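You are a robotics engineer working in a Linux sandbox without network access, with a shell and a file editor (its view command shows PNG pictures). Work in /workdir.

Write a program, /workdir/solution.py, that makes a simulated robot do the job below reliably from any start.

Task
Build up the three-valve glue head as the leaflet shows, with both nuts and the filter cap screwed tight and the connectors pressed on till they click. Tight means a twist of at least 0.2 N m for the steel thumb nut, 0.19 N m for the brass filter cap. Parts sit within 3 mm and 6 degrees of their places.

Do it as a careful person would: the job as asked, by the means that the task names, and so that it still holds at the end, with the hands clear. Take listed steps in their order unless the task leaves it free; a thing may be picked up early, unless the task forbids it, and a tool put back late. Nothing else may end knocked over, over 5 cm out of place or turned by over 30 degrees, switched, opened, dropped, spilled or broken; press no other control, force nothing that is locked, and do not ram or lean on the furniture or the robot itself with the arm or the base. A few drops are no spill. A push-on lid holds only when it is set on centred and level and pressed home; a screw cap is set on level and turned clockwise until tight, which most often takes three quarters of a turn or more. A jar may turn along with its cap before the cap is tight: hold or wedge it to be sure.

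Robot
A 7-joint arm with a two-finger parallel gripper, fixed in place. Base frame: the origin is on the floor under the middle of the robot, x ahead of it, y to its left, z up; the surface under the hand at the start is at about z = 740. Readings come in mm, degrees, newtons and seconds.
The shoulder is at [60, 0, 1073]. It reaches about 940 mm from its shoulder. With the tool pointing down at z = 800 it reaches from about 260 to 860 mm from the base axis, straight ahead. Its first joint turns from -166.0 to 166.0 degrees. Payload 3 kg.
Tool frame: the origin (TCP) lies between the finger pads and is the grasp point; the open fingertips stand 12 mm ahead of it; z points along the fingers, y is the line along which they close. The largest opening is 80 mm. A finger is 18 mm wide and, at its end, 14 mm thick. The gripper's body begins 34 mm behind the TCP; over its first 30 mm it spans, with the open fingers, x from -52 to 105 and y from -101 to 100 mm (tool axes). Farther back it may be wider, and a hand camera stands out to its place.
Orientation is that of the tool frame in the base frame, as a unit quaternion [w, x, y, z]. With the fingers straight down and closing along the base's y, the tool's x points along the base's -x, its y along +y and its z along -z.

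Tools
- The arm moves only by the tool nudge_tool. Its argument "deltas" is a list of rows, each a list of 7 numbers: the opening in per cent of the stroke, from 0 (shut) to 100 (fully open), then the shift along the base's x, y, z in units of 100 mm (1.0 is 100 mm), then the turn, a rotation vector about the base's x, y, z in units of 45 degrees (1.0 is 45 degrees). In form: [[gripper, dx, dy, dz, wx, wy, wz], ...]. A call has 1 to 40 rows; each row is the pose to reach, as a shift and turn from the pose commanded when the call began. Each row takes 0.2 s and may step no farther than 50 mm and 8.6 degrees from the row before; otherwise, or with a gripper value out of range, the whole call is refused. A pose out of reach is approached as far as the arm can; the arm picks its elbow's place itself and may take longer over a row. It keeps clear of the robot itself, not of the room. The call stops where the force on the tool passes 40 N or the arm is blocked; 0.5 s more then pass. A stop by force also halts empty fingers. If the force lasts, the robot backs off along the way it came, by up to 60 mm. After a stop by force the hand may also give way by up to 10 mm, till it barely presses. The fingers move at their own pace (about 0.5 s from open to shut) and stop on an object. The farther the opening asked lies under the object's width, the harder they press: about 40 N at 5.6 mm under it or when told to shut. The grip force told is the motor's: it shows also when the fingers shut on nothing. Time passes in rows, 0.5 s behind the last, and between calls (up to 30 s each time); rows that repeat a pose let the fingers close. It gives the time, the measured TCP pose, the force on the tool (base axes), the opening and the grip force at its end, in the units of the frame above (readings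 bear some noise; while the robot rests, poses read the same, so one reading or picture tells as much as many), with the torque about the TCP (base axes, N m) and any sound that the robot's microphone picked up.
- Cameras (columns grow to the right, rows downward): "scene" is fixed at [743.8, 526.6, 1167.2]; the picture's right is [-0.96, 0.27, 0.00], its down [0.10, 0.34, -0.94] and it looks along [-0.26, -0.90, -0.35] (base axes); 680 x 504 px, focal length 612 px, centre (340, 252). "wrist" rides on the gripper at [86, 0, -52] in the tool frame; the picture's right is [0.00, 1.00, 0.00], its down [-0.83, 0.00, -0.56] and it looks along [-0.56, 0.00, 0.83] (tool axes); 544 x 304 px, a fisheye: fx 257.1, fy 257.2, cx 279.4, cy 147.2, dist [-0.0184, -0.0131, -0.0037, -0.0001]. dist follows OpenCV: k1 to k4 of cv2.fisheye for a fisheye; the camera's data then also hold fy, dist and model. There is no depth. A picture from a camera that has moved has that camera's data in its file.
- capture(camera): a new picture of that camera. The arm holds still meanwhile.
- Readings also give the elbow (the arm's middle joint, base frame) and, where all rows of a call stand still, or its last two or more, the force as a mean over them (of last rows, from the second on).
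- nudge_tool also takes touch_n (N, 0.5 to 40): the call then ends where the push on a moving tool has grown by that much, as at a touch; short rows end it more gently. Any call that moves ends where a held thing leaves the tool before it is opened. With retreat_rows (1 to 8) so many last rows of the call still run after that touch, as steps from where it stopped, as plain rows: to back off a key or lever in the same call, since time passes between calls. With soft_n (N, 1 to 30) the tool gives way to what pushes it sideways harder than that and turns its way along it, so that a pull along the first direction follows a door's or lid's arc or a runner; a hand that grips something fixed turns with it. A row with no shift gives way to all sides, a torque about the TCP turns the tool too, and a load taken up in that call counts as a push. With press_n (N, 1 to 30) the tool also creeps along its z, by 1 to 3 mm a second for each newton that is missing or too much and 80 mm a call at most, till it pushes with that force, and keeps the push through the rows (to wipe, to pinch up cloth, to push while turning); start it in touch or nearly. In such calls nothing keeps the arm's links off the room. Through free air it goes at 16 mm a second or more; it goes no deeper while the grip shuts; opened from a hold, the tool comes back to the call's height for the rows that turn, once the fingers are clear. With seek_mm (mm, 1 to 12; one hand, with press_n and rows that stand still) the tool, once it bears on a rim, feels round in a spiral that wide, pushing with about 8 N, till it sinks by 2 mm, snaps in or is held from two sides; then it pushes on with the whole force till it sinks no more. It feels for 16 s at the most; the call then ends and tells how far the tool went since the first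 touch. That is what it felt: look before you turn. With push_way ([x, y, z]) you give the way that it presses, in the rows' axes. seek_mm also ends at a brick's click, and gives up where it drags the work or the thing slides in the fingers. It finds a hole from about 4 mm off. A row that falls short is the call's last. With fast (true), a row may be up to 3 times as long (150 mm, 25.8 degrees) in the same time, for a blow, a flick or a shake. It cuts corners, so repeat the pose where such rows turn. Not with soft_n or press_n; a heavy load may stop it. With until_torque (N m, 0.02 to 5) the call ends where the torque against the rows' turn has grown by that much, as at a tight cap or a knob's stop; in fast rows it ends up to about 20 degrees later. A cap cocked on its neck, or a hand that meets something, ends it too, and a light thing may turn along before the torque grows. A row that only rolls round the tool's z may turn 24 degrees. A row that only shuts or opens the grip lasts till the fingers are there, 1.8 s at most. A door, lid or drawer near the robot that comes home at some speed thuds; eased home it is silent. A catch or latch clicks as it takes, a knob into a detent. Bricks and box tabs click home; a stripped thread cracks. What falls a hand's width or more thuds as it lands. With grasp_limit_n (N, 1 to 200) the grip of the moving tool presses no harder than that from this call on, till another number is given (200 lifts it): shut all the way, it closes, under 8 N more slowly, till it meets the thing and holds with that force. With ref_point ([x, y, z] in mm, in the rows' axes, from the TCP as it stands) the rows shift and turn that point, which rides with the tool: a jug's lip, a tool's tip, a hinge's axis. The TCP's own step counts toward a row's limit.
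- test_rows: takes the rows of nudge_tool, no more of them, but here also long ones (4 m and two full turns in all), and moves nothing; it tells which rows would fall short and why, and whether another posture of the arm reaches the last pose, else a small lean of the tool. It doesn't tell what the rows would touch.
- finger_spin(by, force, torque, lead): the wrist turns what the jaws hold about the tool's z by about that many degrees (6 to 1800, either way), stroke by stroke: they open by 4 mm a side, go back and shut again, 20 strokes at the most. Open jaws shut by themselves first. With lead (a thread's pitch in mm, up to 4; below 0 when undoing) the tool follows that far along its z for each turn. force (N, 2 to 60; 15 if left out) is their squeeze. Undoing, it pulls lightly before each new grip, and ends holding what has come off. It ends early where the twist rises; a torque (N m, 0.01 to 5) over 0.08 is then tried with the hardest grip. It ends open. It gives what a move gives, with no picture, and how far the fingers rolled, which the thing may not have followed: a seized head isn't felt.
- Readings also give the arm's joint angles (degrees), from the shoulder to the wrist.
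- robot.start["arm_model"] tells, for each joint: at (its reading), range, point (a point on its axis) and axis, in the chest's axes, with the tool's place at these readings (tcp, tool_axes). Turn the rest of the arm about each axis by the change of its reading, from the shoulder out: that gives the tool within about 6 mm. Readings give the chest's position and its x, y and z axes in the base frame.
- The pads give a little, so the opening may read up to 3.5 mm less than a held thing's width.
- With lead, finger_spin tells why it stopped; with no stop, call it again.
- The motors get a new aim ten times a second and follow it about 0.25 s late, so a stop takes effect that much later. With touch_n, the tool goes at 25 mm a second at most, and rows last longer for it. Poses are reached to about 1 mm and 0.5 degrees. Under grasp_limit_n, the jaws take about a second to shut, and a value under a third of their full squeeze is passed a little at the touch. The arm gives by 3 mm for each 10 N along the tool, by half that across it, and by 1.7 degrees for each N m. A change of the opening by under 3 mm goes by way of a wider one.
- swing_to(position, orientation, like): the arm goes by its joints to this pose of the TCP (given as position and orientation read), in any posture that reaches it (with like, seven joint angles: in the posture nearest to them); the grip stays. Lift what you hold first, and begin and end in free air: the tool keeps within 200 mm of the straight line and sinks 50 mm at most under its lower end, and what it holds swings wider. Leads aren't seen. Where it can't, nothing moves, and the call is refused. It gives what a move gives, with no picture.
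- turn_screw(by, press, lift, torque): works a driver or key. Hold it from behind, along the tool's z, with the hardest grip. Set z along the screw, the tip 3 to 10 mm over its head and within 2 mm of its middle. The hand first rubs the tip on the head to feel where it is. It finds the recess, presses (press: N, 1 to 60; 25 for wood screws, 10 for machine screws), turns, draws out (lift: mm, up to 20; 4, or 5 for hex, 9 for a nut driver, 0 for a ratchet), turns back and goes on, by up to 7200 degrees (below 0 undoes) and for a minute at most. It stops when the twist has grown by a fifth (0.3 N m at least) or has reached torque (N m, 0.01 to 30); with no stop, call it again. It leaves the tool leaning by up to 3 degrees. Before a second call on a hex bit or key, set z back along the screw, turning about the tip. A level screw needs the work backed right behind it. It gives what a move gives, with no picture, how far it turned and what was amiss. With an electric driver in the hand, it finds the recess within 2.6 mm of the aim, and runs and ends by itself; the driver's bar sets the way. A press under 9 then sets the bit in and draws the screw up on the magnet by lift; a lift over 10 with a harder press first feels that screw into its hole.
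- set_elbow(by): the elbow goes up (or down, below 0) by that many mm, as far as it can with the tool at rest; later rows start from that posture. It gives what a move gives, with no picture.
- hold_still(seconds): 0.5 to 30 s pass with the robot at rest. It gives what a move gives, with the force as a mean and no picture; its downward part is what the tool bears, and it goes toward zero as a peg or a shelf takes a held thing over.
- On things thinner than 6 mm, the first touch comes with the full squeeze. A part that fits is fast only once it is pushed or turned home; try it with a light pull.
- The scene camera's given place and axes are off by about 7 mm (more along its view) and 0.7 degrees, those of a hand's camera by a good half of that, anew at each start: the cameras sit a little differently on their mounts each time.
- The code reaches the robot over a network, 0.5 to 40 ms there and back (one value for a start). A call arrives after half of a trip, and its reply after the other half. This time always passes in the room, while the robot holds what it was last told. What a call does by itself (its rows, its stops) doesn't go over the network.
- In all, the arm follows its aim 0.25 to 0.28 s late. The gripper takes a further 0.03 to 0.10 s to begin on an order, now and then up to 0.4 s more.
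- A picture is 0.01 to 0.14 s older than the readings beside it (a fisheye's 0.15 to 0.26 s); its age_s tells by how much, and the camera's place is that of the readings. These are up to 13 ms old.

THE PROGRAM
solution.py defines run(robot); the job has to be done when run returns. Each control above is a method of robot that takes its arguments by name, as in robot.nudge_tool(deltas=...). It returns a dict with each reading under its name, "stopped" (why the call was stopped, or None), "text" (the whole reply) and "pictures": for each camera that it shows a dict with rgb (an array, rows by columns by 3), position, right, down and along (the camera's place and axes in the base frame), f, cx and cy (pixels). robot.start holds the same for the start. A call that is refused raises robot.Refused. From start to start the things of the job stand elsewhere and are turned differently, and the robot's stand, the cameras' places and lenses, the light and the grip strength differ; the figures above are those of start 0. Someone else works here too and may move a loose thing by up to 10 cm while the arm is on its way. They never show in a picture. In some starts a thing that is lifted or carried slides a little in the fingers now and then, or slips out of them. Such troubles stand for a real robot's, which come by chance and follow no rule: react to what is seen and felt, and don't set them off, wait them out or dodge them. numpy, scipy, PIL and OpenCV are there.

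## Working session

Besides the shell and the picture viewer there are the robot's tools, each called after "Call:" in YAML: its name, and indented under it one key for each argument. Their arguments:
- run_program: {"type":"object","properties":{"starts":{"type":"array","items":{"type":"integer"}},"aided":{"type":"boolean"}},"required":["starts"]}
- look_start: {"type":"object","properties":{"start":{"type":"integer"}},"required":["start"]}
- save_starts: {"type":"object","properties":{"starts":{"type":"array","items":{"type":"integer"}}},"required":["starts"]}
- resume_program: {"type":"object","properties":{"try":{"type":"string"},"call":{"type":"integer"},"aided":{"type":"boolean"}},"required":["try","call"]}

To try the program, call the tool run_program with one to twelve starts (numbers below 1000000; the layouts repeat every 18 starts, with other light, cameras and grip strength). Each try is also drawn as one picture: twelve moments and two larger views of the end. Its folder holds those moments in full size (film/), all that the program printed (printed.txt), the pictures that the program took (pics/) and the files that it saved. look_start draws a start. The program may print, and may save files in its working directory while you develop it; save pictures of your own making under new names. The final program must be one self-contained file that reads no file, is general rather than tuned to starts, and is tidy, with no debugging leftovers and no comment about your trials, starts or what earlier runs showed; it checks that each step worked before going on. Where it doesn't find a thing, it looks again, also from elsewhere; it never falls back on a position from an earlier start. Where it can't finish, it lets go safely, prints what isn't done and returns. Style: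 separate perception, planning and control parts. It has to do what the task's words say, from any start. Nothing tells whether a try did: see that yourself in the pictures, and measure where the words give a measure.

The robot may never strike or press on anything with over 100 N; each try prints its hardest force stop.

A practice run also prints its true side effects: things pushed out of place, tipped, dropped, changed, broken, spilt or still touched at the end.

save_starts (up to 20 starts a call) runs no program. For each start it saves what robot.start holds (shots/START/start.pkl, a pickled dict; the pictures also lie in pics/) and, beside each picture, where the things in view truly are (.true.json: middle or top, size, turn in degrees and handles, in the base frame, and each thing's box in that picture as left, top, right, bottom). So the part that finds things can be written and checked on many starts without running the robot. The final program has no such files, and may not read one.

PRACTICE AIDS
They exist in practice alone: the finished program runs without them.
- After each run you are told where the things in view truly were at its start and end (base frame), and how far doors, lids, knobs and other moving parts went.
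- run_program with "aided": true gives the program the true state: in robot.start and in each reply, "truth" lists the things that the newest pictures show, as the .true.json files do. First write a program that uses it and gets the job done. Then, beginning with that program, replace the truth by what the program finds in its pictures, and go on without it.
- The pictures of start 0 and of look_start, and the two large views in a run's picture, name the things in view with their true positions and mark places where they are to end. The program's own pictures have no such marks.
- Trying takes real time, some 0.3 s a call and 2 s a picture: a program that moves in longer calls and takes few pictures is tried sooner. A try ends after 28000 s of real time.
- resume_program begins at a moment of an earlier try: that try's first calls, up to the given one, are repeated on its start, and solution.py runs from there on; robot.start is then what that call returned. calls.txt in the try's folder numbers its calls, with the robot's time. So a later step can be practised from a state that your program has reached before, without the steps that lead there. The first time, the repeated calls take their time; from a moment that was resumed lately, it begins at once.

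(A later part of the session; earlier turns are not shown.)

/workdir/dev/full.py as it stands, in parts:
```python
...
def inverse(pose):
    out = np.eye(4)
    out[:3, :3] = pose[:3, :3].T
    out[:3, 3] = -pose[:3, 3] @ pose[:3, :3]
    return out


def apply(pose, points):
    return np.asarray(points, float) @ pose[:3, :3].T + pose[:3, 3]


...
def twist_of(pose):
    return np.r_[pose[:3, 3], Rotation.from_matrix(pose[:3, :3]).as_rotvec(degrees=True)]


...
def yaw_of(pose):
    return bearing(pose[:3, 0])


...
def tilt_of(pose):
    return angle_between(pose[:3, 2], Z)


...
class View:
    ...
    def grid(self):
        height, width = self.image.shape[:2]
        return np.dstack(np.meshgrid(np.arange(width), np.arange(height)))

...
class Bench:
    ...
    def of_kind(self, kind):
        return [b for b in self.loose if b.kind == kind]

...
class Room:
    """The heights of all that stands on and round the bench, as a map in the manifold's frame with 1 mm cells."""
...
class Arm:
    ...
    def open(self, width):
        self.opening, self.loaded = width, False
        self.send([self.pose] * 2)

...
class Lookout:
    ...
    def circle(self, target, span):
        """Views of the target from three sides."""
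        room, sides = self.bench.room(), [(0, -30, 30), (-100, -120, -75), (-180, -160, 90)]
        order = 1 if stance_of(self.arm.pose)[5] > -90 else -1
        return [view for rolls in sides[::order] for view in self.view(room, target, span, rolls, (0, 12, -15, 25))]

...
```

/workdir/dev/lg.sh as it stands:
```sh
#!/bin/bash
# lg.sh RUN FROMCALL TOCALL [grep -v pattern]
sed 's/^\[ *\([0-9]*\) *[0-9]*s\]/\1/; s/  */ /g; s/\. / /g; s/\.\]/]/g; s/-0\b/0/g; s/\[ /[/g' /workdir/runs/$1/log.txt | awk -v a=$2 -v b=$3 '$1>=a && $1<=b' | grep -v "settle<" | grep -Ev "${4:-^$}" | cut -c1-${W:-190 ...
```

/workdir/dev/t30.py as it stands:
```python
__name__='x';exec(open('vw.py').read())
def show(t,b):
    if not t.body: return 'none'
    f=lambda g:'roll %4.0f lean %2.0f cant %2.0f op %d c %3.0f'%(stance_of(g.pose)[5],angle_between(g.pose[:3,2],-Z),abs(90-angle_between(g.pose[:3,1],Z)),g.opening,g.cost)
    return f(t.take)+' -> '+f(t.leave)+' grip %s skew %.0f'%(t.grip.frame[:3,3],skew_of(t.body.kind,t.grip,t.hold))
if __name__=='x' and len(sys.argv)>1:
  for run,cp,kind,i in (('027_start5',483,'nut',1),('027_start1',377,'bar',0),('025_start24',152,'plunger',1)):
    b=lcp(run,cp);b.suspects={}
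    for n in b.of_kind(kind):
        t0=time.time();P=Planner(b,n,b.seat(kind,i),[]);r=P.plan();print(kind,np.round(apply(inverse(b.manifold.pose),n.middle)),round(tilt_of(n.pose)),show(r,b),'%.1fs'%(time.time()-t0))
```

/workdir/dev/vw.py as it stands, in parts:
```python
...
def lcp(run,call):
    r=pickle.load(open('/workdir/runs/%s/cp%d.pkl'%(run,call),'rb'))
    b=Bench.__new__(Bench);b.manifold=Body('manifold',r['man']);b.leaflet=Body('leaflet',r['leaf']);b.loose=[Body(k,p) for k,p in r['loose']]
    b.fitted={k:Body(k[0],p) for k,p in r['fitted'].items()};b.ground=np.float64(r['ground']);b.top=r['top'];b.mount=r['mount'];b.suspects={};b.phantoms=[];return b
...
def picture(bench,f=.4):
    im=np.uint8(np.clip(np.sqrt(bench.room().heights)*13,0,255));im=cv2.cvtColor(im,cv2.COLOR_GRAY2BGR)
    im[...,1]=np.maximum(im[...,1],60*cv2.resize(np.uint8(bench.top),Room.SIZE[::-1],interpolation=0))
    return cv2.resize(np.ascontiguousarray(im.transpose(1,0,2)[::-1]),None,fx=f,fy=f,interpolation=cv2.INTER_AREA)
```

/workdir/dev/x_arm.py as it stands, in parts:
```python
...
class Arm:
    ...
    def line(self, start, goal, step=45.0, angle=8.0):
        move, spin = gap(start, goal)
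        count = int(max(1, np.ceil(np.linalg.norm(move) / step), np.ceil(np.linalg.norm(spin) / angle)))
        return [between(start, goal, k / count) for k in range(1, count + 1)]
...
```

Call:
run_program:
  starts: [1,5,7,27,28,29,30,31,32,33,34,35]
  aided: true

```text
start 1: the program did not end by itself; ended at 673 s after 461 calls; force stops 0; side effects: none; picture: runs/028_start1/film.png
truly, at the start (base frame, mm): small blue seal middle [437.0, 780.0, 744.0], turned -89.0 degrees; plunger needle middle [234.0, 684.0, 769.0], turned -58.0 degrees; core tube middle [131.0, 685.0, 766.0], turned 10.0 degrees; black valve coil middle [632.0, 245.0, 757.0], turned 62.0 degrees; small blue seal middle [290.0, 842.0, 744.0], turned -139.0 degrees; plunger needle middle [258.0, 646.0, 769.0], turned -58.0 degrees; core tube middle [545.0, 598.0, 766.0], turned -58.0 degrees; black valve coil middle [615.0, 483.0, 757.0], turned 1.0 degrees; small blue seal middle [360.0, 362.0, 744.0], turned 174.0 degrees; plunger needle middle [282.0, 608.0, 769.0], turned -58.0 degrees; core tube middle [406.0, 697.0, 766.0], turned 86.0 degrees; black valve coil middle [545.0, 122.0, 757.0], turned -103.0 degrees; red clamp bar middle [453.0, 357.0, 745.0], turned 135.0 degrees; short filter screen middle [711.0, 384.0, 763.0], turned 9.0 degrees; grey connector middle [407.0, 272.0, 752.0], turned 72.0 degrees; grey connector middle [552.0, 446.0, 752.0], turned -178.0 degrees
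truly, at the end (base frame, mm): small blue seal middle [444.0, 462.0, 800.0], turned 138.0 degrees; core tube middle [399.0, 507.0, 829.0], turned -15.0 degrees; black valve coil middle [480.0, 407.0, 827.0], turned -44.0 degrees; small blue seal middle [490.0, 416.0, 800.0], turned -30.0 degrees; core tube middle [444.0, 461.0, 829.0], turned -43.0 degrees; black valve coil middle [435.0, 452.0, 827.0], turned -45.0 degrees; small blue seal middle [399.0, 507.0, 800.0], turned -177.0 degrees; core tube middle [490.0, 416.0, 829.0], turned 66.0 degrees; black valve coil middle [390.0, 498.0, 827.0], turned -45.0 degrees; red clamp bar middle [443.0, 461.0, 849.0], turned -45.0 degrees; short filter screen middle [711.0, 384.0, 763.0], turned 9.0 degrees; grey connector middle [407.0, 272.0, 752.0], turned 72.0 degrees; grey connector middle [552.0, 446.0, 752.0], turned -178.0 degrees; grey connector middle [389.0, 186.0, 752.0], turned -149.0 degrees; steel thumb nut middle [458.0, 593.0, 747.0], turned -120.0 degrees; steel thumb nut middle [523.0, 530.0, 754.0], turned -97.0 degrees
thumb nut 1: the part slipped out of the fingers
thumb nut 1: the part slipped out of the fingers

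start 5: the program ran to its end; ended at 1285 s after 867 calls; force stops 0; side effects: none; picture: runs/028_start5/film.png
truly, at the start (base frame, mm): small blue seal middle [716.0, 348.0, 744.0], turned -144.0 degrees; plunger needle middle [551.0, 320.0, 769.0], turned -127.0 degrees; core tube middle [490.0, 155.0, 766.0], turned -81.0 degrees; black valve coil middle [674.0, -131.0, 757.0], turned -28.0 degrees; small blue seal middle [491.0, -12.0, 744.0], turned 91.0 degrees; plunger needle middle [523.0, 285.0, 769.0], turned -127.0 degrees; core tube middle [723.0, 476.0, 766.0], turned -41.0 degrees; black valve coil middle [547.0, -196.0, 757.0], turned -31.0 degrees; small blue seal middle [727.0, -31.0, 744.0], turned 149.0 degrees; plunger needle middle [496.0, 249.0, 769.0], turned -127.0 degrees; core tube middle [512.0, 455.0, 766.0], turned -160.0 degrees; black valve coil middle [462.0, -101.0, 757.0], turned -85.0 degrees; red clamp bar middle [704.0, 208.0, 745.0], turned -34.0 degrees; short filter screen middle [758.0, -227.0, 763.0], turned 179.0 degrees; grey connector middle [676.0, -48.0, 752.0], turned -166.0 degrees; grey connector middle [429.0, 56.0, 752.0], turned 85.0 degrees
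truly, at the end (base frame, mm): small blue seal middle [590.0, 177.0, 800.0], turned -155.0 degrees; black valve coil middle [576.0, 111.0, 827.0], turned -91.0 degrees; black valve coil middle [577.0, 46.0, 827.0], turned -90.0 degrees; small blue seal middle [590.0, 112.0, 800.0], turned 158.0 degrees; black valve coil middle [577.0, 176.0, 827.0], turned -90.0 degrees; red clamp bar middle [589.0, 113.0, 849.0], turned -90.0 degrees; grey connector middle [555.0, 176.0, 832.0], turned -90.0 degrees; grey connector middle [553.0, 112.0, 832.0], turned -91.0 degrees; grey connector middle [554.0, 46.0, 832.0], turned -90.0 degrees; steel thumb nut middle [590.0, 80.0, 861.0], turned -64.0 degrees; steel thumb nut middle [590.0, 145.0, 861.0], turned -23.0 degrees; brass filter cap middle [590.0, -20.0, 817.0], turned 102.0 degrees; needle holder middle [523.0, 285.0, 754.0], turned -127.0 degrees; leaflet middle [908.0, 198.0, 873.0], turned -89.0 degrees
thumb nut 1: it has slid in the fingers
connector 3: it has slid in the fingers
The glue head is built up.

start 7: the program ran to its end; ended at 1718 s after 1189 calls; force stops 1, the hardest at 40 N; side effects: none; picture: runs/028_start7/film.png
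truly, at the start (base frame, mm): small blue seal middle [503.0, 70.0, 744.0], turned 107.0 degrees; plunger needle middle [563.0, 399.0, 769.0], turned -67.0 degrees; core tube middle [765.0, 407.0, 766.0], turned -110.0 degrees; black valve coil middle [470.0, -88.0, 757.0], turned -121.0 degrees; small blue seal middle [704.0, 112.0, 744.0], turned -47.0 degrees; plunger needle middle [580.0, 357.0, 769.0], turned -67.0 degrees; core tube middle [417.0, 107.0, 766.0], turned -2.0 degrees; black valve coil middle [605.0, -371.0, 757.0], turned -57.0 degrees; small blue seal middle [488.0, 265.0, 744.0], turned 15.0 degrees; plunger needle middle [598.0, 316.0, 769.0], turned -67.0 degrees; core tube middle [604.0, 496.0, 766.0], turned 147.0 degrees; black valve coil middle [723.0, -25.0, 757.0], turned 162.0 degrees; red clamp bar middle [449.0, 5.0, 745.0], turned -10.0 degrees; short filter screen middle [653.0, 134.0, 763.0], turned -171.0 degrees; grey connector middle [644.0, -115.0, 752.0], turned -91.0 degrees; grey connector middle [679.0, -256.0, 752.0], turned 133.0 degrees
truly, at the end (base frame, mm): black valve coil middle [577.0, 177.0, 827.0], turned -88.0 degrees; black valve coil middle [577.0, 46.0, 827.0], turned -91.0 degrees; small blue seal middle [590.0, 177.0, 800.0], turned 14.0 degrees; core tube middle [590.0, 177.0, 829.0], turned 121.0 degrees; black valve coil middle [576.0, 111.0, 827.0], turned -88.0 degrees; red clamp bar middle [590.0, 111.0, 849.0], turned 90.0 degrees; short filter screen middle [590.0, -20.0, 807.0], turned 174.0 degrees; grey connector middle [554.0, 176.0, 832.0], turned -88.0 degrees; grey connector middle [553.0, 111.0, 832.0], turned -89.0 degrees; grey connector middle [554.0, 46.0, 832.0], turned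 -91.0 degrees; steel thumb nut middle [590.0, 80.0, 861.0], turned 65.0 degrees; steel thumb nut middle [590.0, 145.0, 861.0], turned 99.0 degrees; brass filter cap middle [537.0, -293.0, 761.0], turned -151.0 degrees
seal 1: it is not to be seen where it was
connector 1: it has slid in the fingers
connector 2: it has slid in the fingers
connector 3: it has slid in the fingers
connector 3: the part slipped out of the fingers
connector 3: it has slid in the fingers
filter cap: the part slipped out of the fingers
filter cap: the part slipped out of the fingers
Giving up: filter cap could not be fitted.
Not fitted: filter cap.

start 27: the program ran to its end; ended at 1721 s after 963 calls; force stops 0; side effects: none; picture: runs/028_start27/film.png
truly, at the start (base frame, mm): small blue seal middle [426.0, 292.0, 744.0], turned 148.0 degrees; plunger needle middle [588.0, 329.0, 769.0], turned -82.0 degrees; core tube middle [663.0, 78.0, 766.0], turned -101.0 degrees; black valve coil middle [378.0, -81.0, 757.0], turned -129.0 degrees; small blue seal middle [695.0, 373.0, 744.0], turned -151.0 degrees; plunger needle middle [594.0, 284.0, 769.0], turned -82.0 degrees; core tube middle [485.0, 209.0, 766.0], turned -103.0 degrees; black valve coil middle [475.0, -138.0, 757.0], turned -90.0 degrees; small blue seal middle [445.0, 54.0, 744.0], turned 180.0 degrees; plunger needle middle [601.0, 240.0, 769.0], turned -82.0 degrees; core tube middle [703.0, 294.0, 766.0], turned 77.0 degrees; black valve coil middle [605.0, -230.0, 757.0], turned 69.0 degrees; red clamp bar middle [710.0, -108.0, 745.0], turned 83.0 degrees; short filter screen middle [542.0, -46.0, 763.0], turned 160.0 degrees; grey connector middle [656.0, -95.0, 752.0], turned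 90.0 degrees; grey connector middle [417.0, -264.0, 752.0], turned -55.0 degrees
truly, at the end (base frame, mm): black valve coil middle [576.0, 78.0, 827.0], turned -90.0 degrees; black valve coil middle [577.0, -54.0, 827.0], turned -89.0 degrees; small blue seal middle [589.0, 77.0, 800.0], turned -150.0 degrees; core tube middle [590.0, 77.0, 829.0], turned 63.0 degrees; black valve coil middle [576.0, 12.0, 827.0], turned -90.0 degrees; red clamp bar middle [589.0, 12.0, 849.0], turned 90.0 degrees; short filter screen middle [542.0, -46.0, 763.0], turned 160.0 degrees; grey connector middle [554.0, -55.0, 832.0], turned -89.0 degrees; grey connector middle [553.0, 12.0, 832.0], turned -91.0 degrees; grey connector middle [553.0, 78.0, 832.0], turned -90.0 degrees; steel thumb nut middle [590.0, 45.0, 861.0], turned -65.0 degrees; steel thumb nut middle [590.0, -20.0, 861.0], turned 22.0 degrees; brass filter cap middle [735.0, -434.0, 761.0], turned 99.0 degrees; leaflet middle [874.0, -84.0, 873.0], turned -85.0 degrees; needle holder middle [594.0, 284.0, 754.0], turned -82.0 degrees
core tube 2: it is not to be seen where it was
connector 3: it has slid in the fingers
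filter screen: the hand could not get round it as it lay
filter screen: the hand could not get round it as it lay
filter screen: the hand could not get round it as it lay
filter screen: the hand could not get round it as it lay
filter screen: the hand could not get round it as it lay
filter screen: the hand could not get round it as it lay
filter screen: the hand could not get round it as it lay
filter screen: the hand could not get round it as it lay
filter screen: the hand could not get round it as it lay
filter screen: the hand could not get round it as it lay
filter screen: the hand could not get round it as it lay
filter screen: the hand could not get round it as it lay
Giving up: filter screen could not be fitted.
Not fitted: filter screen, filter cap.

start 28: the program ran to its end; ended at 846 s after 524 calls; force stops 0; side effects: none; picture: runs/028_start28/film.png
truly, at the start (base frame, mm): small blue seal middle [466.0, 154.0, 744.0], turned 49.0 degrees; plunger needle middle [696.0, 226.0, 769.0], turned -95.0 degrees; core tube middle [797.0, 317.0, 766.0], turned 46.0 degrees; black valve coil middle [541.0, -225.0, 757.0], turned -18.0 degrees; small blue seal middle [572.0, 297.0, 744.0], turned 174.0 degrees; plunger needle middle [693.0, 181.0, 769.0], turned -95.0 degrees; core tube middle [671.0, 6.0, 766.0], turned -164.0 degrees; black valve coil middle [648.0, -434.0, 757.0], turned 98.0 degrees; small blue seal middle [753.0, 114.0, 744.0], turned -44.0 degrees; plunger needle middle [689.0, 137.0, 769.0], turned -95.0 degrees; core tube middle [480.0, 415.0, 766.0], turned -11.0 degrees; black valve coil middle [884.0, -259.0, 757.0], turned -165.0 degrees; red clamp bar middle [713.0, -150.0, 745.0], turned 117.0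 degrees; short filter screen middle [517.0, -8.0, 763.0], turned 144.0 degrees; grey connector middle [604.0, -294.0, 752.0], turned 166.0 degrees; grey connector middle [742.0, 8.0, 752.0], turned 158.0 degrees
truly, at the end (base frame, mm): small blue seal middle [590.0, -52.0, 800.0], turned -76.0 degrees; core tube middle [589.0, -53.0, 829.0], turned 52.0 degrees; black valve coil middle [577.0, 13.0, 827.0], turned -90.0 degrees; small blue seal middle [590.0, 77.0, 800.0], turned 179.0 degrees; core tube middle [591.0, 13.0, 829.0], turned -173.0 degrees; black valve coil middle [578.0, 77.0, 827.0], turned -90.0 degrees; small blue seal middle [590.0, 12.0, 800.0], turned -16.0 degrees; core tube middle [590.0, 77.0, 829.0], turned -47.0 degrees; black valve coil middle [884.0, -259.0, 757.0], turned -165.0 degrees; red clamp bar middle [713.0, -150.0, 745.0], turned 117.0 degrees; short filter screen middle [517.0, -8.0, 763.0], turned 144.0 degrees; grey connector middle [604.0, -294.0, 752.0], turned 166.0 degrees; grey connector middle [742.0, 8.0, 752.0], turned 158.0 degrees; grey connector middle [450.0, -345.0, 752.0], turned -80.0 degrees; steel thumb nut middle [756.0, -343.0, 747.0], turned 26.0 degrees; steel thumb nut middle [747.0, -276.0, 747.0], turned 45.0 degrees
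valve coil 3: the hand could not get round it as it lay
valve coil 3: the hand could not get round it as it lay
valve coil 3: the hand could not get round it as it lay
valve coil 3: the hand could not get round it as it lay
valve coil 3: the hand could not get round it as it lay
valve coil 3: the hand could not get round it as it lay
valve coil 3: the hand could not get round it as it lay
valve coil 3: the hand could not get round it as it lay
valve coil 3: the hand could not get round it as it lay
valve coil 3: the hand could not get round it as it lay
valve coil 3: the hand could not get round it as it lay
valve coil 3: the hand could not get round it as it lay
Giving up: valve coil 3 could not be fitted.
Not fitted: valve coil 3, clamp bar, thumb nut 1, thumb nut 2, connector 1, connector 2, connector 3, filter screen, filter cap.

start 29: the program ran to its end; ended at 752 s after 281 calls; force stops 0; side effects: none; picture: runs/028_start29/film.png
truly, at the start (base frame, mm): small blue seal middle [897.0, 131.0, 744.0], turned 98.0 degrees; plunger needle middle [622.0, 232.0, 769.0], turned -113.0 degrees; core tube middle [744.0, 37.0, 766.0], turned 74.0 degrees; black valve coil middle [361.0, -352.0, 757.0], turned -89.0 degrees; small blue seal middle [419.0, 137.0, 744.0], turned -132.0 degrees; plunger needle middle [605.0, 191.0, 769.0], turned -113.0 degrees; core tube middle [717.0, -83.0, 766.0], turned 179.0 degrees; black valve coil middle [470.0, -254.0, 757.0], turned -91.0 degrees; small blue seal middle [780.0, 113.0, 744.0], turned 134.0 degrees; plunger needle middle [587.0, 149.0, 769.0], turned -113.0 degrees; core tube middle [500.0, -191.0, 766.0], turned -82.0 degrees; black valve coil middle [626.0, -579.0, 757.0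], turned -129.0 degrees; red clamp bar middle [708.0, 225.0, 745.0], turned 111.0 degrees; short filter screen middle [489.0, -72.0, 763.0], turned 151.0 degrees; grey connector middle [646.0, 73.0, 752.0], turned 180.0 degrees; grey connector middle [743.0, -184.0, 752.0], turned 56.0 degrees
truly, at the end (base frame, mm): small blue seal middle [936.0, 222.0, 744.0], turned 99.0 degrees; plunger needle middle [622.0, 232.0, 769.0], turned -113.0 degrees; core tube middle [744.0, 37.0, 766.0], turned 74.0 degrees; black valve coil middle [361.0, -352.0, 757.0], turned -89.0 degrees; small blue seal middle [591.0, -23.0, 800.0], turned -112.0 degrees; plunger needle middle [605.0, 191.0, 769.0], turned -113.0 degrees; core tube middle [717.0, -83.0, 766.0], turned 179.0 degrees; black valve coil middle [470.0, -254.0, 757.0], turned -91.0 degrees; small blue seal middle [590.0, -88.0, 800.0], turned 154.0 degrees; plunger needle middle [587.0, 149.0, 769.0], turned -113.0 degrees; core tube middle [500.0, -191.0, 766.0], turned -82.0 degrees; black valve coil middle [626.0, -579.0, 757.0], turned -129.0 degrees; red clamp bar middle [708.0, 225.0, 745.0], turned 111.0 degrees; short filter screen middle [489.0, -72.0, 763.0], turned 151.0 degrees; grey connector middle [646.0, 73.0, 752.0], turned 180.0 degrees; grey connector middle [743.0, -184.0, 752.0], turned 56.0 degrees
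seal 3: the fingers closed to 0.0 mm
seal 3: the hand could not get round it as it lay
seal 3: the hand could not get round it as it lay
seal 3: the hand could not get round it as it lay
seal 3: the hand could not get round it as it lay
seal 3: the hand could not get round it as it lay
seal 3: the hand could not get round it as it lay
seal 3: the hand could not get round it as it lay
seal 3: the hand could not get round it as it lay
seal 3: the hand could not get round it as it lay
seal 3: the hand could not get round it as it lay
seal 3: the hand could not get round it as it lay
Giving up: seal 3 could not be fitted.
Not fitted: seal 3, plunger needle 1, plunger needle 2, plunger needle 3, core tube 1, core tube 2, core tube 3, valve coil 1, valve coil 2, valve coil 3, clamp bar, thumb nut 1, thumb nut 2, connector 1, connector 2, connector 3, filter screen, filter cap.

start 30: the program crashed; ended at 1151 s after 818 calls; force stops 0; side effects: none; picture: runs/028_start30/film.png
truly, at the start (base frame, mm): small blue seal middle [785.0, -259.0, 744.0], turned -169.0 degrees; plunger needle middle [709.0, -128.0, 769.0], turned -98.0 degrees; core tube middle [728.0, -37.0, 766.0], turned -30.0 degrees; black valve coil middle [495.0, -434.0, 757.0], turned 108.0 degrees; small blue seal middle [544.0, -156.0, 744.0], turned -10.0 degrees; plunger needle middle [703.0, -173.0, 769.0], turned -98.0 degrees; core tube middle [494.0, -88.0, 766.0], turned -66.0 degrees; black valve coil middle [313.0, -634.0, 757.0], turned -87.0 degrees; small blue seal middle [842.0, -356.0, 744.0], turned -96.0 degrees; plunger needle middle [697.0, -217.0, 769.0], turned -98.0 degrees; core tube middle [423.0, -171.0, 766.0], turned -118.0 degrees; black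 valve coil middle [201.0, -535.0, 757.0], turned -14.0 degrees; red clamp bar middle [639.0, -393.0, 745.0], turned -127.0 degrees; short filter screen middle [583.0, -498.0, 763.0], turned 127.0 degrees; grey connector middle [411.0, -583.0, 752.0], turned -76.0 degrees; grey connector middle [351.0, -751.0, 752.0], turned 172.0 degrees
truly, at the end (base frame, mm): core tube middle [542.0, -293.0, 829.0], turned -61.0 degrees; black valve coil middle [441.0, -375.0, 827.0], turned -135.0 degrees; small blue seal middle [543.0, -293.0, 800.0], turned -16.0 degrees; black valve coil middle [533.0, -283.0, 827.0], turned -135.0 degrees; black valve coil middle [486.0, -329.0, 827.0], turned -135.0 degrees; red clamp bar middle [497.0, -338.0, 849.0], turned -135.0 degrees; short filter screen middle [583.0, -498.0, 763.0], turned 127.0 degrees; grey connector middle [517.0, -267.0, 832.0], turned -136.0 degrees; grey connector middle [216.0, -560.0, 753.0], turned -18.0 degrees; grey connector middle [470.0, -313.0, 832.0], turned -135.0 degrees; steel thumb nut middle [473.0, -361.0, 861.0], turned 25.0 degrees; steel thumb nut middle [519.0, -315.0, 861.0], turned -28.0 degrees; brass filter cap middle [354.0, -549.0, 761.0], turned -139.0 degrees
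valve coil 1: it does not sit right
clamp bar: the fingers closed to 0.0 mm
connector 3: something is in the way where it was to be put down
connector 3: something is in the way where it was to be put down
connector 3: something is in the way where it was to be put down
connector 3: something is in the way where it was to be put down
connector 3: the part slipped out of the fingers
connector 3: the part slipped out of the fingers
Traceback (most recent call last):
  File "<string>", line 73, in run
  File "/workdir/dev/p7_job.py", line 492, in run
    builder.build()
    ~~~~~~~~~~~~~^^
  File "/workdir/dev/p7_job.py", line 316, in build
    self.install(kind, index)
    ~~~~~~~~~~~~^^^^^^^^^^^^^
  File "/workdir/dev/p7_job.py", line 328, in install
    self.attempt(kind, index)
    ~~~~~~~~~~~~^^^^^^^^^^^^^
  File "<string>", line 60, in attempt
  File "/workdir/dev/p7_job.py", line 343, in attempt
    self.seek(kind, index)
    ~~~~~~~~~^^^^^^^^^^^^^
  File "/workdir/dev/p7_job.py", line 371, in seek
    self.lookout.look_for(kind, near)
    ~~~~~~~~~~~~~~~~~~~~~^^^^^^^^^^^^
  File "/workdir/dev/p7_job.py", line 108, in look_for
    self.follow_up(sought)
    ~~~~~~~~~~~~~~^^^^^^^^
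  File "/workdir/dev/p7_job.py", line 94, in follow_up
    self.examine(spot)
    ~~~~~~~~~~~~^^^^^^
  File "/workdir/dev/p7_job.py", line 86, in examine
    self.bench.search(views, (shift(*spot), 170, 170), tumbled=True)
    ~~~~~~~~~~~~~~~~~^^^^^^^^^^^^^^^^^^^^^^^^^^^^^^^^^^^^^^^^^^^^^^^
  File "/workdir/dev/p4_bench.py", line 245, in search
    for merit, body in self.candidates(kind, views, area, spins, TABLE):
                       ~~~~~~~~~~~~~~~^^^^^^^^^^^^^^^^^^^^^^^^^^^^^^^^^
  File "<string>", line 29, in wrapped
  File "/workdir/dev/p4_bench.py", line 225, in candidates
    spots = evidence.hints(*area, level + np.mean([rest.height for rest in rests]), self.on_table)
  File "/workdir/dev/p3b_find.py", line 57, in hints
    hope = near[..., 0] / (near[..., 2] + 0.3) - 1.6 * far[..., 0] / (far[..., 2] + 0.3)
                           ~~~~^^^^^^^^
IndexError: index 2 is out of bounds for axis 1 with size 1

start 31: the program did not end by itself; ended at 47 s after 47 calls; force stops 0; side effects: none; picture: runs/028_start31/film.png
truly, at the start (base frame, mm): small blue seal middle [542.0, 321.0, 744.0], turned 63.0 degrees; plunger needle middle [723.0, 401.0, 769.0], turned -88.0 degrees; core tube middle [642.0, 34.0, 766.0], turned 9.0 degrees; black valve coil middle [779.0, -245.0, 757.0], turned -140.0 degrees; small blue seal middle [509.0, 441.0, 744.0], turned 112.0 degrees; plunger needle middle [725.0, 356.0, 769.0], turned -88.0 degrees; core tube middle [458.0, 166.0, 766.0], turned 10.0 degrees; black valve coil middle [475.0, 46.0, 757.0], turned 1.0 degrees; small blue seal middle [514.0, 195.0, 744.0], turned 145.0 degrees; plunger needle middle [727.0, 311.0, 769.0], turned -88.0 degrees; core tube middle [669.0,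 305.0, 766.0], turned 91.0 degrees; black valve coil middle [613.0, -141.0, 757.0], turned -132.0 degrees; red clamp bar middle [714.0, 105.0, 745.0], turned 87.0 degrees; short filter screen middle [667.0, -253.0, 763.0], turned 95.0 degrees; grey connector middle [645.0, -306.0, 752.0], turned -17.0 degrees; grey connector middle [534.0, -218.0, 752.0], turned -106.0 degrees
truly, at the end (base frame, mm): small blue seal middle [542.0, 321.0, 744.0], turned 63.0 degrees; plunger needle middle [723.0, 401.0, 769.0], turned -88.0 degrees; core tube middle [642.0, 34.0, 766.0], turned 9.0 degrees; black valve coil middle [779.0, -245.0, 757.0], turned -140.0 degrees; small blue seal middle [509.0, 441.0, 744.0], turned 112.0 degrees; plunger needle middle [725.0, 356.0, 769.0], turned -88.0 degrees; core tube middle [458.0, 166.0, 766.0], turned 10.0 degrees; black valve coil middle [475.0, 46.0, 757.0], turned 1.0 degrees; small blue seal middle [514.0, 195.0, 744.0], turned 145.0 degrees; plunger needle middle [727.0, 311.0, 769.0], turned -88.0 degrees; core tube middle [669.0, 305.0, 766.0], turned 91.0 degrees; black valve coil middle [613.0, -141.0, 757.0], turned -132.0 degrees; red clamp bar middle [714.0, 105.0, 745.0], turned 87.0 degrees; short filter screen middle [667.0, -253.0, 763.0], turned 95.0 degrees; grey connector middle [645.0, -306.0, 752.0], turned -17.0 degrees; grey connector middle [534.0, -218.0, 752.0], turned -106.0 degrees

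start 32: the program ran to its end; ended at 1379 s after 959 calls; force stops 1, the hardest at 40 N; side effects: none; picture: runs/028_start32/film.png
truly, at the start (base frame, mm): small blue seal middle [397.0, 129.0, 744.0], turned 140.0 degrees; plunger needle middle [636.0, 279.0, 769.0], turned -110.0 degrees; core tube middle [679.0, 375.0, 766.0], turned -65.0 degrees; black valve coil middle [443.0, -282.0, 757.0], turned -82.0 degrees; small blue seal middle [458.0, 215.0, 744.0], turned 9.0 degrees; plunger needle middle [621.0, 237.0, 769.0], turned -110.0 degrees; core tube middle [710.0, 129.0, 766.0], turned -41.0 degrees; black valve coil middle [649.0, -452.0, 757.0], turned -175.0 degrees; small blue seal middle [462.0, -45.0, 744.0], turned 99.0 degrees; plunger needle middle [606.0, 195.0, 769.0], turned -110.0 degrees; core tube middle [710.0, 281.0, 766.0], turned 161.0 degrees; black valve coil middle [397.0, -141.0, 757.0], turned -35.0 degrees; red clamp bar middle [716.0, -28.0, 745.0], turned -86.0 degrees; short filter screen middle [804.0, -305.0, 763.0], turned -134.0 degrees; grey connector middle [513.0, -91.0, 752.0], turned -14.0 degrees; grey connector middle [721.0, -270.0, 752.0], turned 124.0 degrees
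truly, at the end (base frame, mm): black valve coil middle [577.0, 12.0, 827.0], turned -90.0 degrees; small blue seal middle [590.0, 77.0, 800.0], turned 19.0 degrees; black valve coil middle [578.0, 76.0, 827.0], turned -91.0 degrees; core tube middle [590.0, 76.0, 829.0], turned 148.0 degrees; black valve coil middle [578.0, -52.0, 827.0], turned -90.0 degrees; red clamp bar middle [590.0, 12.0, 849.0], turned -90.0 degrees; grey connector middle [555.0, -52.0, 832.0], turned -90.0 degrees; grey connector middle [555.0, 77.0, 832.0], turned -91.0 degrees; grey connector middle [554.0, 12.0, 832.0], turned -90.0 degrees; steel thumb nut middle [590.0, -20.0, 861.0], turned 4.0 degrees; steel thumb nut middle [590.0, 45.0, 861.0], turned -86.0 degrees; brass filter cap middle [590.0, -120.0, 817.0], turned 104.0 degrees; leaflet middle [922.0, 15.0, 873.0], turned -90.0 degrees; needle holder middle [621.0, 237.0, 754.0], turned -110.0 degrees
seal 3: the fingers closed to 30.1 mm
seal 3: it is not to be seen where it was
core tube 3: it does not go onto its seat
core tube 3: it does not go onto its seat
valve coil 2: the part slipped out of the fingers
The glue head is built up.

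start 33: the program ran to its end; ended at 706 s after 242 calls; force stops 0; side effects: none; picture: runs/028_start33/film.png
truly, at the start (base frame, mm): small blue seal middle [900.0, 240.0, 744.0], turned -114.0 degrees; plunger needle middle [645.0, 322.0, 769.0], turned -73.0 degrees; core tube middle [512.0, -39.0, 766.0], turned -141.0 degrees; black valve coil middle [438.0, -45.0, 757.0], turned -73.0 degrees; small blue seal middle [481.0, 96.0, 744.0], turned 83.0 degrees; plunger needle middle [658.0, 279.0, 769.0], turned -73.0 degrees; core tube middle [420.0, 218.0, 766.0], turned 133.0 degrees; black valve coil middle [722.0, -298.0, 757.0], turned 174.0 degrees; small blue seal middle [506.0, 281.0, 744.0], turned 136.0 degrees; plunger needle middle [671.0, 236.0, 769.0], turned -73.0 degrees; core tube middle [759.0, 265.0, 766.0], turned -123.0 degrees; black valve coil middle [721.0, -185.0, 757.0], turned -104.0 degrees; red clamp bar middle [708.0, 83.0, 745.0], turned -127.0 degrees; short filter screen middle [650.0, -194.0, 763.0], turned -77.0 degrees; grey connector middle [594.0, -224.0, 752.0], turned -13.0 degrees; grey connector middle [457.0, -191.0, 752.0], turned -132.0 degrees
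truly, at the end (base frame, mm): small blue seal middle [900.0, 240.0, 744.0], turned -114.0 degrees; plunger needle middle [645.0, 322.0, 769.0], turned -73.0 degrees; core tube middle [512.0, -39.0, 766.0], turned -141.0 degrees; black valve coil middle [438.0, -45.0, 757.0], turned -73.0 degrees; small blue seal middle [589.0, 12.0, 800.0], turned 97.0 degrees; plunger needle middle [658.0, 279.0, 769.0], turned -73.0 degrees; core tube middle [420.0, 218.0, 766.0], turned 133.0 degrees; black valve coil middle [722.0, -298.0, 757.0], turned 174.0 degrees; small blue seal middle [589.0, 77.0, 800.0], turned 121.0 degrees; plunger needle middle [671.0, 236.0, 769.0], turned -73.0 degrees; core tube middle [759.0, 265.0, 766.0], turned -123.0 degrees; black valve coil middle [721.0, -185.0, 757.0], turned -104.0 degrees; red clamp bar middle [708.0, 83.0, 745.0], turned -127.0 degrees; short filter screen middle [650.0, -194.0, 763.0], turned -77.0 degrees; grey connector middle [594.0, -224.0, 752.0], turned -13.0 degrees; grey connector middle [457.0, -191.0, 752.0], turned -132.0 degrees
seal 3: the hand could not get round it as it lay
seal 3: the hand could not get round it as it lay
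seal 3: the hand could not get round it as it lay
seal 3: the hand could not get round it as it lay
seal 3: the hand could not get round it as it lay
seal 3: the hand could not get round it as it lay
seal 3: the hand could not get round it as it lay
seal 3: the hand could not get round it as it lay
seal 3: the hand could not get round it as it lay
seal 3: the hand could not get round it as it lay
seal 3: the hand could not get round it as it lay
seal 3: the hand could not get round it as it lay
Giving up: seal 3 could not be fitted.
Not fitted: seal 3, plunger needle 1, plunger needle 2, plunger needle 3, core tube 1, core tube 2, core tube 3, valve coil 1, valve coil 2, valve coil 3, clamp bar, thumb nut 1, thumb nut 2, connector 1, connector 2, connector 3, filter screen, filter cap.

start 34: the program ran to its end; ended at 1398 s after 1004 calls; force stops 0; side effects: none; picture: runs/028_start34/film.png
truly, at the start (base frame, mm): small blue seal middle [232.0, 678.0, 744.0], turned -108.0 degrees; plunger needle middle [393.0, 744.0, 769.0], turned -71.0 degrees; core tube middle [560.0, 530.0, 766.0], turned 52.0 degrees; black valve coil middle [658.0, 280.0, 757.0], turned 128.0 degrees; small blue seal middle [374.0, 483.0, 744.0], turned -9.0 degrees; plunger needle middle [408.0, 702.0, 769.0], turned -71.0 degrees; core tube middle [541.0, 659.0, 766.0], turned -50.0 degrees; black valve coil middle [689.0, 451.0, 757.0], turned -19.0 degrees; small blue seal middle [240.0, 491.0, 744.0], turned -103.0 degrees; plunger needle middle [423.0, 659.0, 769.0], turned -71.0 degrees; core tube middle [312.0, 534.0, 766.0], turned -131.0 degrees; black valve coil middle [658.0, 106.0, 757.0], turned -72.0 degrees; red clamp bar middle [608.0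, 552.0, 745.0], turned -43.0 degrees; short filter screen middle [702.0, 371.0, 763.0], turned -77.0 degrees; grey connector middle [525.0, 299.0, 752.0], turned 35.0 degrees; grey connector middle [417.0, 381.0, 752.0], turned 128.0 degrees
truly, at the end (base frame, mm): black valve coil middle [552.0, 406.0, 827.0], turned -45.0 degrees; small blue seal middle [468.0, 507.0, 800.0], turned -14.0 degrees; core tube middle [560.0, 415.0, 829.0], turned -40.0 degrees; black valve coil middle [506.0, 451.0, 827.0], turned -45.0 degrees; core tube middle [469.0, 507.0, 829.0], turned -146.0 degrees; black valve coil middle [459.0, 498.0, 827.0], turned -45.0 degrees; red clamp bar middle [515.0, 461.0, 849.0], turned -45.0 degrees; grey connector middle [536.0, 389.0, 832.0], turned -44.0 degrees; grey connector middle [490.0, 435.0, 832.0], turned -44.0 degrees; grey connector middle [443.0, 482.0, 832.0], turned -46.0 degrees; steel thumb nut middle [492.0, 484.0, 861.0], turned -160.0 degrees; steel thumb nut middle [538.0, 438.0, 861.0], turned 62.0 degrees; brass filter cap middle [608.0, 368.0, 817.0], turned 113.0 degrees; leaflet middle [756.0, 660.0, 873.0], turned -46.0 degrees
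seal 2: it has slid in the fingers
core tube 2: the part slipped out of the fingers
thumb nut 1: the part slipped out of the fingers
connector 2: it has slid in the fingers
The glue head is built up.

start 35: the program ran to its end; ended at 953 s after 585 calls; force stops 0; side effects: none; picture: runs/028_start35/film.png
truly, at the start (base frame, mm): small blue seal middle [441.0, 323.0, 744.0], turned -94.0 degrees; plunger needle middle [308.0, 653.0, 769.0], turned -44.0 degrees; core tube middle [557.0, 543.0, 766.0], turned -60.0 degrees; black valve coil middle [465.0, 222.0, 757.0], turned 60.0 degrees; small blue seal middle [306.0, 753.0, 744.0], turned -149.0 degrees; plunger needle middle [341.0, 622.0, 769.0], turned -44.0 degrees; core tube middle [355.0, 776.0, 766.0], turned -49.0 degrees; black valve coil middle [552.0, 204.0, 757.0], turned -44.0 degrees; small blue seal middle [340.0, 457.0, 744.0], turned -22.0 degrees; plunger needle middle [374.0, 591.0, 769.0], turned -44.0 degrees; core tube middle [346.0, 537.0, 766.0], turned -170.0 degrees; black valve coil middle [481.0, 103.0, 757.0], turned 139.0 degrees; red clamp bar middle [614.0, 474.0, 745.0], turned 72.0 degrees; short filter screen middle [400.0, 374.0, 763.0], turned 1.0 degrees; grey connector middle [671.0, 286.0, 752.0], turned -61.0 degrees; grey connector middle [849.0, 275.0, 752.0], turned 131.0 degrees
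truly, at the end (base frame, mm): small blue seal middle [480.0, 426.0, 800.0], turned -73.0 degrees; core tube middle [480.0, 426.0, 829.0], turned -60.0 degrees; black valve coil middle [517.0, 370.0, 827.0], turned -46.0 degrees; core tube middle [526.0, 380.0, 829.0], turned -48.0 degrees; black valve coil middle [425.0, 462.0, 827.0], turned -45.0 degrees; small blue seal middle [434.0, 472.0, 800.0], turned -27.0 degrees; core tube middle [434.0, 472.0, 829.0], turned 180.0 degrees; black valve coil middle [471.0, 417.0, 827.0], turned -45.0 degrees; red clamp bar middle [539.0, 450.0, 748.0], turned 146.0 degrees; short filter screen middle [400.0, 374.0, 763.0], turned 1.0 degrees; grey connector middle [671.0, 286.0, 752.0], turned -61.0 degrees; grey connector middle [849.0, 275.0, 752.0], turned 131.0 degrees; grey connector middle [716.0, 128.0, 752.0], turned 96.0 degrees; steel thumb nut middle [698.0, 338.0, 747.0], turned 129.0 degrees; steel thumb nut middle [759.0, 191.0, 747.0], turned -9.0 degrees; brass filter cap middle [709.0, 439.0, 761.0], turned -34.0 degrees
seal 3: it has slid in the fingers
clamp bar: the part slipped out of the fingers
clamp bar: the hand could not get round it as it lay
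clamp bar: the hand could not get round it as it lay
clamp bar: the hand could not get round it as it lay
clamp bar: the hand could not get round it as it lay
clamp bar: the hand could not get round it as it lay
clamp bar: the hand could not get round it as it lay
clamp bar: the hand could not get round it as it lay
clamp bar: the hand could not get round it as it lay
clamp bar: the hand could not get round it as it lay
clamp bar: the hand could not get round it as it lay
clamp bar: the hand could not get round it as it lay
Giving up: clamp bar could not be fitted.
Not fitted: clamp bar, thumb nut 1, thumb nut 2, connector 1, connector 2, connector 3, filter screen, filter cap.
```

```bash
cd /workdir/dev; dmesg 2>/dev/null | tail -3; cat /sys/fs/cgroup/memory.events /sys/fs/cgroup/memory.max /sys/fs/cgroup/memory.peak 2>/dev/null; tail -3 ../runs/028_start1/log.txt | cut -c1-200; tail -2 ../runs/028_start31/log.txt | cut -c1-200; echo; W=200 ./lg.sh 028_start29 85 125 | grep -v "view v"
```

```text
[ 459  945s]    follow<travel<take           n3  p[  6.6 104.7  68.3] q3 26 q7 -123 F[ 0.  0. -0.] Tz 0.01 w 10.2 g 0 t 671  
[ 460  946s]    open<take                    n2  p[  6.6 104.7  68.3] q3 26 q7 -123 F[0. 0. 0.] Tz -0.02 w 42.0 g 0 t 672  
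[ 461  946s]   view v082 take
[  46   58s]    follow<view<survey           n9  p[ 14.1  -3.5 185.8] q3 2 q7 93 F[ 0. -0. -0.] Tz 0.01 w 10.1 g 0 t 47  
[  47   59s]   view v016 view<survey

85 approach<take n6 p[-200.6 190.4 17.8] q3 14 q7 -13 F[0 -1 -1] Tz 0.01 w 41.6 g 0 t 140 {'touch_n': 8} 
86 move<approach<take n3 p[-199.7 190.4 12.4] q3 14 q7 -13 F[0 0 1] Tz 0.01 w 41.6 g 0 t 141 {'touch_n': 8} 
89 squeeze<take n2 p[-200.3 190.8 13.4] q3 13 q7 -13 F[0 0 0] Tz 0.00 w 24.6 g 21 t 144 {'grasp_limit_n': 35.0} 
90 move<rise<lift n3 p[-201.5 190.3 22.9] q3 14 q7 -13 F[0 -1 0] Tz 0.02 w 24.6 g 21 t 145 {'touch_n': 15} 
92 follow<travel<seat n20 p[1.2 0.2 150.9] q3 22 q7 -53 F[0 0 0] Tz 0.01 w 24.6 g 21 t 150 
93 follow<travel<seat n6 p[0.6 0.2 96.4] q3 19 q7 -49 F[0 0 0] Tz 0.01 w 24.6 g 21 t 152 
94 slide seal None truth-seen [0.5 0.2 0 ] tilt 0 dyaw 0
95 move<insert<seat n5 p[0.9 0.6 83.6] q3 18 q7 -49 F[0 -1 0] Tz 0.01 w 24.6 g 22 t 154 {'touch_n': 8} 
97 insert<seat n8 p[0.4 0.4 69.4] q3 17 q7 -48 F[-1 1 1] Tz 0.00 w 24.6 g 21 t 158 {'touch_n': 8} stopped in row 8: force changed by as much as was asked
98 unload<let_go<seat n3 p[0.3 0.5 69.4] q3 17 q7 -48 F[0 0 0] Tz 0.00 w 24.6 g 21 t 159 
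99 open<let_go<seat n2 p[0.4 0.5 69.4] q3 17 q7 -48 F[0 0 0] Tz 0.01 w 33.6 g 0 t 160 
100 move<rise<let_go<seat n5 p[0.7 0 118.3] q3 20 q7 -50 F[0 1 0] Tz 0.01 w 33.6 g 0 t 162 
101 refit on_seat<inspect<seat seal share 0.73 [0.2 0.6 0.4 0 0 0 ] truth-seen [0.2 0.5 0.4] tilt 0 dyaw 0
101 CHECKPOINT seal 2
101 PLAN seal at [-219 307 4] tilt 0: roll -136 lean 45 cant 0 op 42 c 45 -> roll 24 lean 45 cant 0 op 34 c 32 seat
103 follow<travel<take n20 p[-221 303.5 112.8] q3 6 q7 -88 F[1 0 0] Tz 0.01 w 33.6 g 0 t 168 
104 follow<travel<take n6 p[-221 304.6 66.3] q3 5 q7 -86 F[0 0 0] Tz 0.00 w 33.6 g 0 t 169 
105 open<take n2 p[-221.1 304.6 66.4] q3 5 q7 -86 F[0 0 0] Tz 0.02 w 41.6 g 0 t 170 
106 confirm take seal [-219 308 4] True 0.73(0.72) truth-seen [0.1 0.1 0 ] tilt 0 dyaw 0
107 approach<take n6 p[-222.1 305.1 22 ] q3 3 q7 -85 F[1 1 1] Tz 0.01 w 41.6 g 0 t 173 {'touch_n': 8} 
108 move<approach<take n4 p[-220.7 304.7 15.6] q3 3 q7 -85 F[1 -1 0] Tz 0.02 w 41.6 g 0 t 175 {'touch_n': 8} 
111 squeeze<take n2 p[-221.5 304.4 15.6] q3 3 q7 -85 F[0 0 0] Tz 0.00 w 0.0 g 15 t 178 {'grasp_limit_n': 35.0} 
111 TROUBLE seal 2 the fingers closed to 0.0 mm
112 open<withdraw n2 p[-221.5 304.4 15.6] q3 3 q7 -85 F[0 0 0] Tz 0.02 w 8.0 g 0 t 179 
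113 move<rise<withdraw n13 p[-221.5 304.7 190.9] q3 9 q7 -93 F[0 0 1] Tz 0.00 w 8.0 g 0 t 182 
113 CHECKPOINT seal 2
115 follow<view<circle<examine<l n6 p[-225.7 272.9 174.1] q3 27 q7 -132 F[0 0 0] Tz 0.01 w 10.0 g 0 t 184 
118 follow<view<circle<examine<l n8 p[-247 283.7 175.2] q3 16 q7 -98 F[0 0 0] Tz 0.00 w 10.0 g 0 t 186 
121 follow<view<circle<examine<l n15 p[-164.5 242.3 157.6] q3 22 q7 -31 F[0 0 0] Tz 0.02 w 10.0 g 0 t 190 
122 confirm review<examine<look_ bar [-313 118 5] True 0.98(0.86) 0.52(0.56) 0.67(0.64) 0.73(0.65) 0.57(0.58) truth-seen [0.5 0.3 0.1] tilt 0 dyaw 0
122 confirm review<examine<look_ tube [-124 154 26] True 0.80(0.67) truth-seen [0.4 1.4 0.4] tilt 0 dyaw 0
122 confirm review<examine<look_ tube [-4 127 26] True 0.79(0.67) truth-seen [0.3 1.2 0.4] tilt 0 dyaw 0
122 confirm review<examine<look_ connector [-161 55 12] True 0.59(0.73) 0.52(0.69) 0.34(0.56) 0.49(0.52) truth-seen [1.1 0.7 0.3] tilt 0 dyaw 0
122 candidates seal [('0.78', array([-309., 347., 4]), 0)]
124 follow<view<circle<examine<f n6 p[-289.3 263.7 157.6] q3 11 q7 6 F[0 0 0] Tz 0.00 w 10.0 g 0 t 198 
```

```bash
cd /workdir/dev; cat > t36.py <<'E'
__name__='x'
import sys;A=sys.argv[1:];sys.argv=sys.argv[:1];exec(open('t30.py').read())
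def lastcp(run,kind):
    for c in sorted((int(f.split('cp')[-1][:-4]) for f in glob.glob('../runs/%s/cp*.pkl'%run)),reverse=True):
        b=lcp(run,c)
        if b.of_kind(kind): last=b,c
        if any(s[0]==kind for s in STEPS if s not in b.fitted) and [s for s in STEPS if s not in b.fitted][0][0]==kind and b.of_kind(kind): return b,c
    return last
CASES=(('028_start28','coil',2),('028_start33','seal',2),('028_start27','filter',0),('028_start35','bar',0),('028_start29','seal',2))
if A:
  ims=[]
  for run,kind,i in CASES:
    b,c=lastcp(run,kind);n=b.of_kind(kind)[-1];back=inverse(b.manifold.pose)
    print(run,c,kind,np.round(apply(back,n.middle)),'yaw %.0f tilt %.0f r %.0f'%(yaw_of(back@n.pose),tilt_of(n.pose),np.hypot(*(n.middle-SHOULDER)[:2])),'leaflet',twist_of(back@b.leaflet.pose)[[0,1,5]].round(),'shoulder',apply(back,SHOULDER).round())
    im=picture(b,1);u=apply(back,n.middle)[:2]-Room.LOW;u=(int(u[0]),int(Room.SIZE[1]-u[1]));cv2.circle(im,u,35,(0,0,255),2)
    s=apply(back,SHOULDER)[:2]-Room.LOW;cv2.line(im,u,(int(s[0]),int(Room.SIZE[1]-s[1])),(255,0,0),1)
    im=cv2.copyMakeBorder(im,250,250,250,250,0)[u[1]+30:u[1]+470,u[0]+30:u[0]+470];ims.append(im)
  grid(ims,3)
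E
python3 t36.py 1; grep -c . ../runs/028_start35/log.txt; grep -E "TROUBLE|PLAN|candidates bar|SHOVE" ../runs/028_start35/log.txt | sed -n 14,22p | cut -c1-220
```

```text
028_start28 373 coil [271. 293.  17.] yaw -75 tilt 0 r 862 leaflet [  1. 228.  -1.] shoulder [  12. -530.  333.]
028_start33 90 seal [-228.  309.    4.] yaw 90 tilt 0 r 873 leaflet [ 18. 228.  -7.] shoulder [  12. -530.  333.]
028_start27 743 filter [ 58. -49.  23.] yaw 90 tilt 0 r 482 leaflet [106. 191.   5.] shoulder [  12. -529.  333.]
028_start35 350 bar [ 61. 130.   5.] yaw 117 tilt 0 r 730 leaflet [ 29. 230.   1.] shoulder [   4. -598.  333.]
028_start29 101 seal [-219.  307.    4.] yaw 90 tilt 0 r 847 leaflet [ 39. 238.  -2.] shoulder [ -89. -530.  333.]
702
[ 329  771s] PLAN coil at [ 134. -154.   17.] tilt 0: roll  -29 lean  0 cant 0 op 50 c   1 -> roll   84 lean  0 cant 0 op 42 c   7 seat
[ 350  801s] PLAN bar at [ 61. 130.   5.] tilt 0: roll  -31 lean  0 cant 0 op 40 c   0 -> roll  -90 lean  0 cant 0 op 32 c   2 seat
[ 361  819s] TROUBLE bar 0 the part slipped out of the fingers
[ 384  847s]   candidates bar [('0.50', array([24., 59.,  5.]), 0), ('0.39', array([15., 57.,  5.]), 0), ('0.37', array([34., 61.,  5.]), 0), ('0.33', array([ 5., 55.,  5.]), 0)]
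[ 393  901s] SHOVE None
[ 393  901s] TROUBLE bar 0 the hand could not get round it as it lay
[ 403  924s]   candidates bar [('0.58', array([24., 59.,  5.]), 0), ('0.43', array([-9., 53.,  5.]), 0), ('0.40', array([14., 57.,  5.]), 0), ('0.38', array([32., 61.,  5.]), 0)]
[ 412  956s] SHOVE None
[ 412  956s] TROUBLE bar 0 the hand could not get round it as it lay
```

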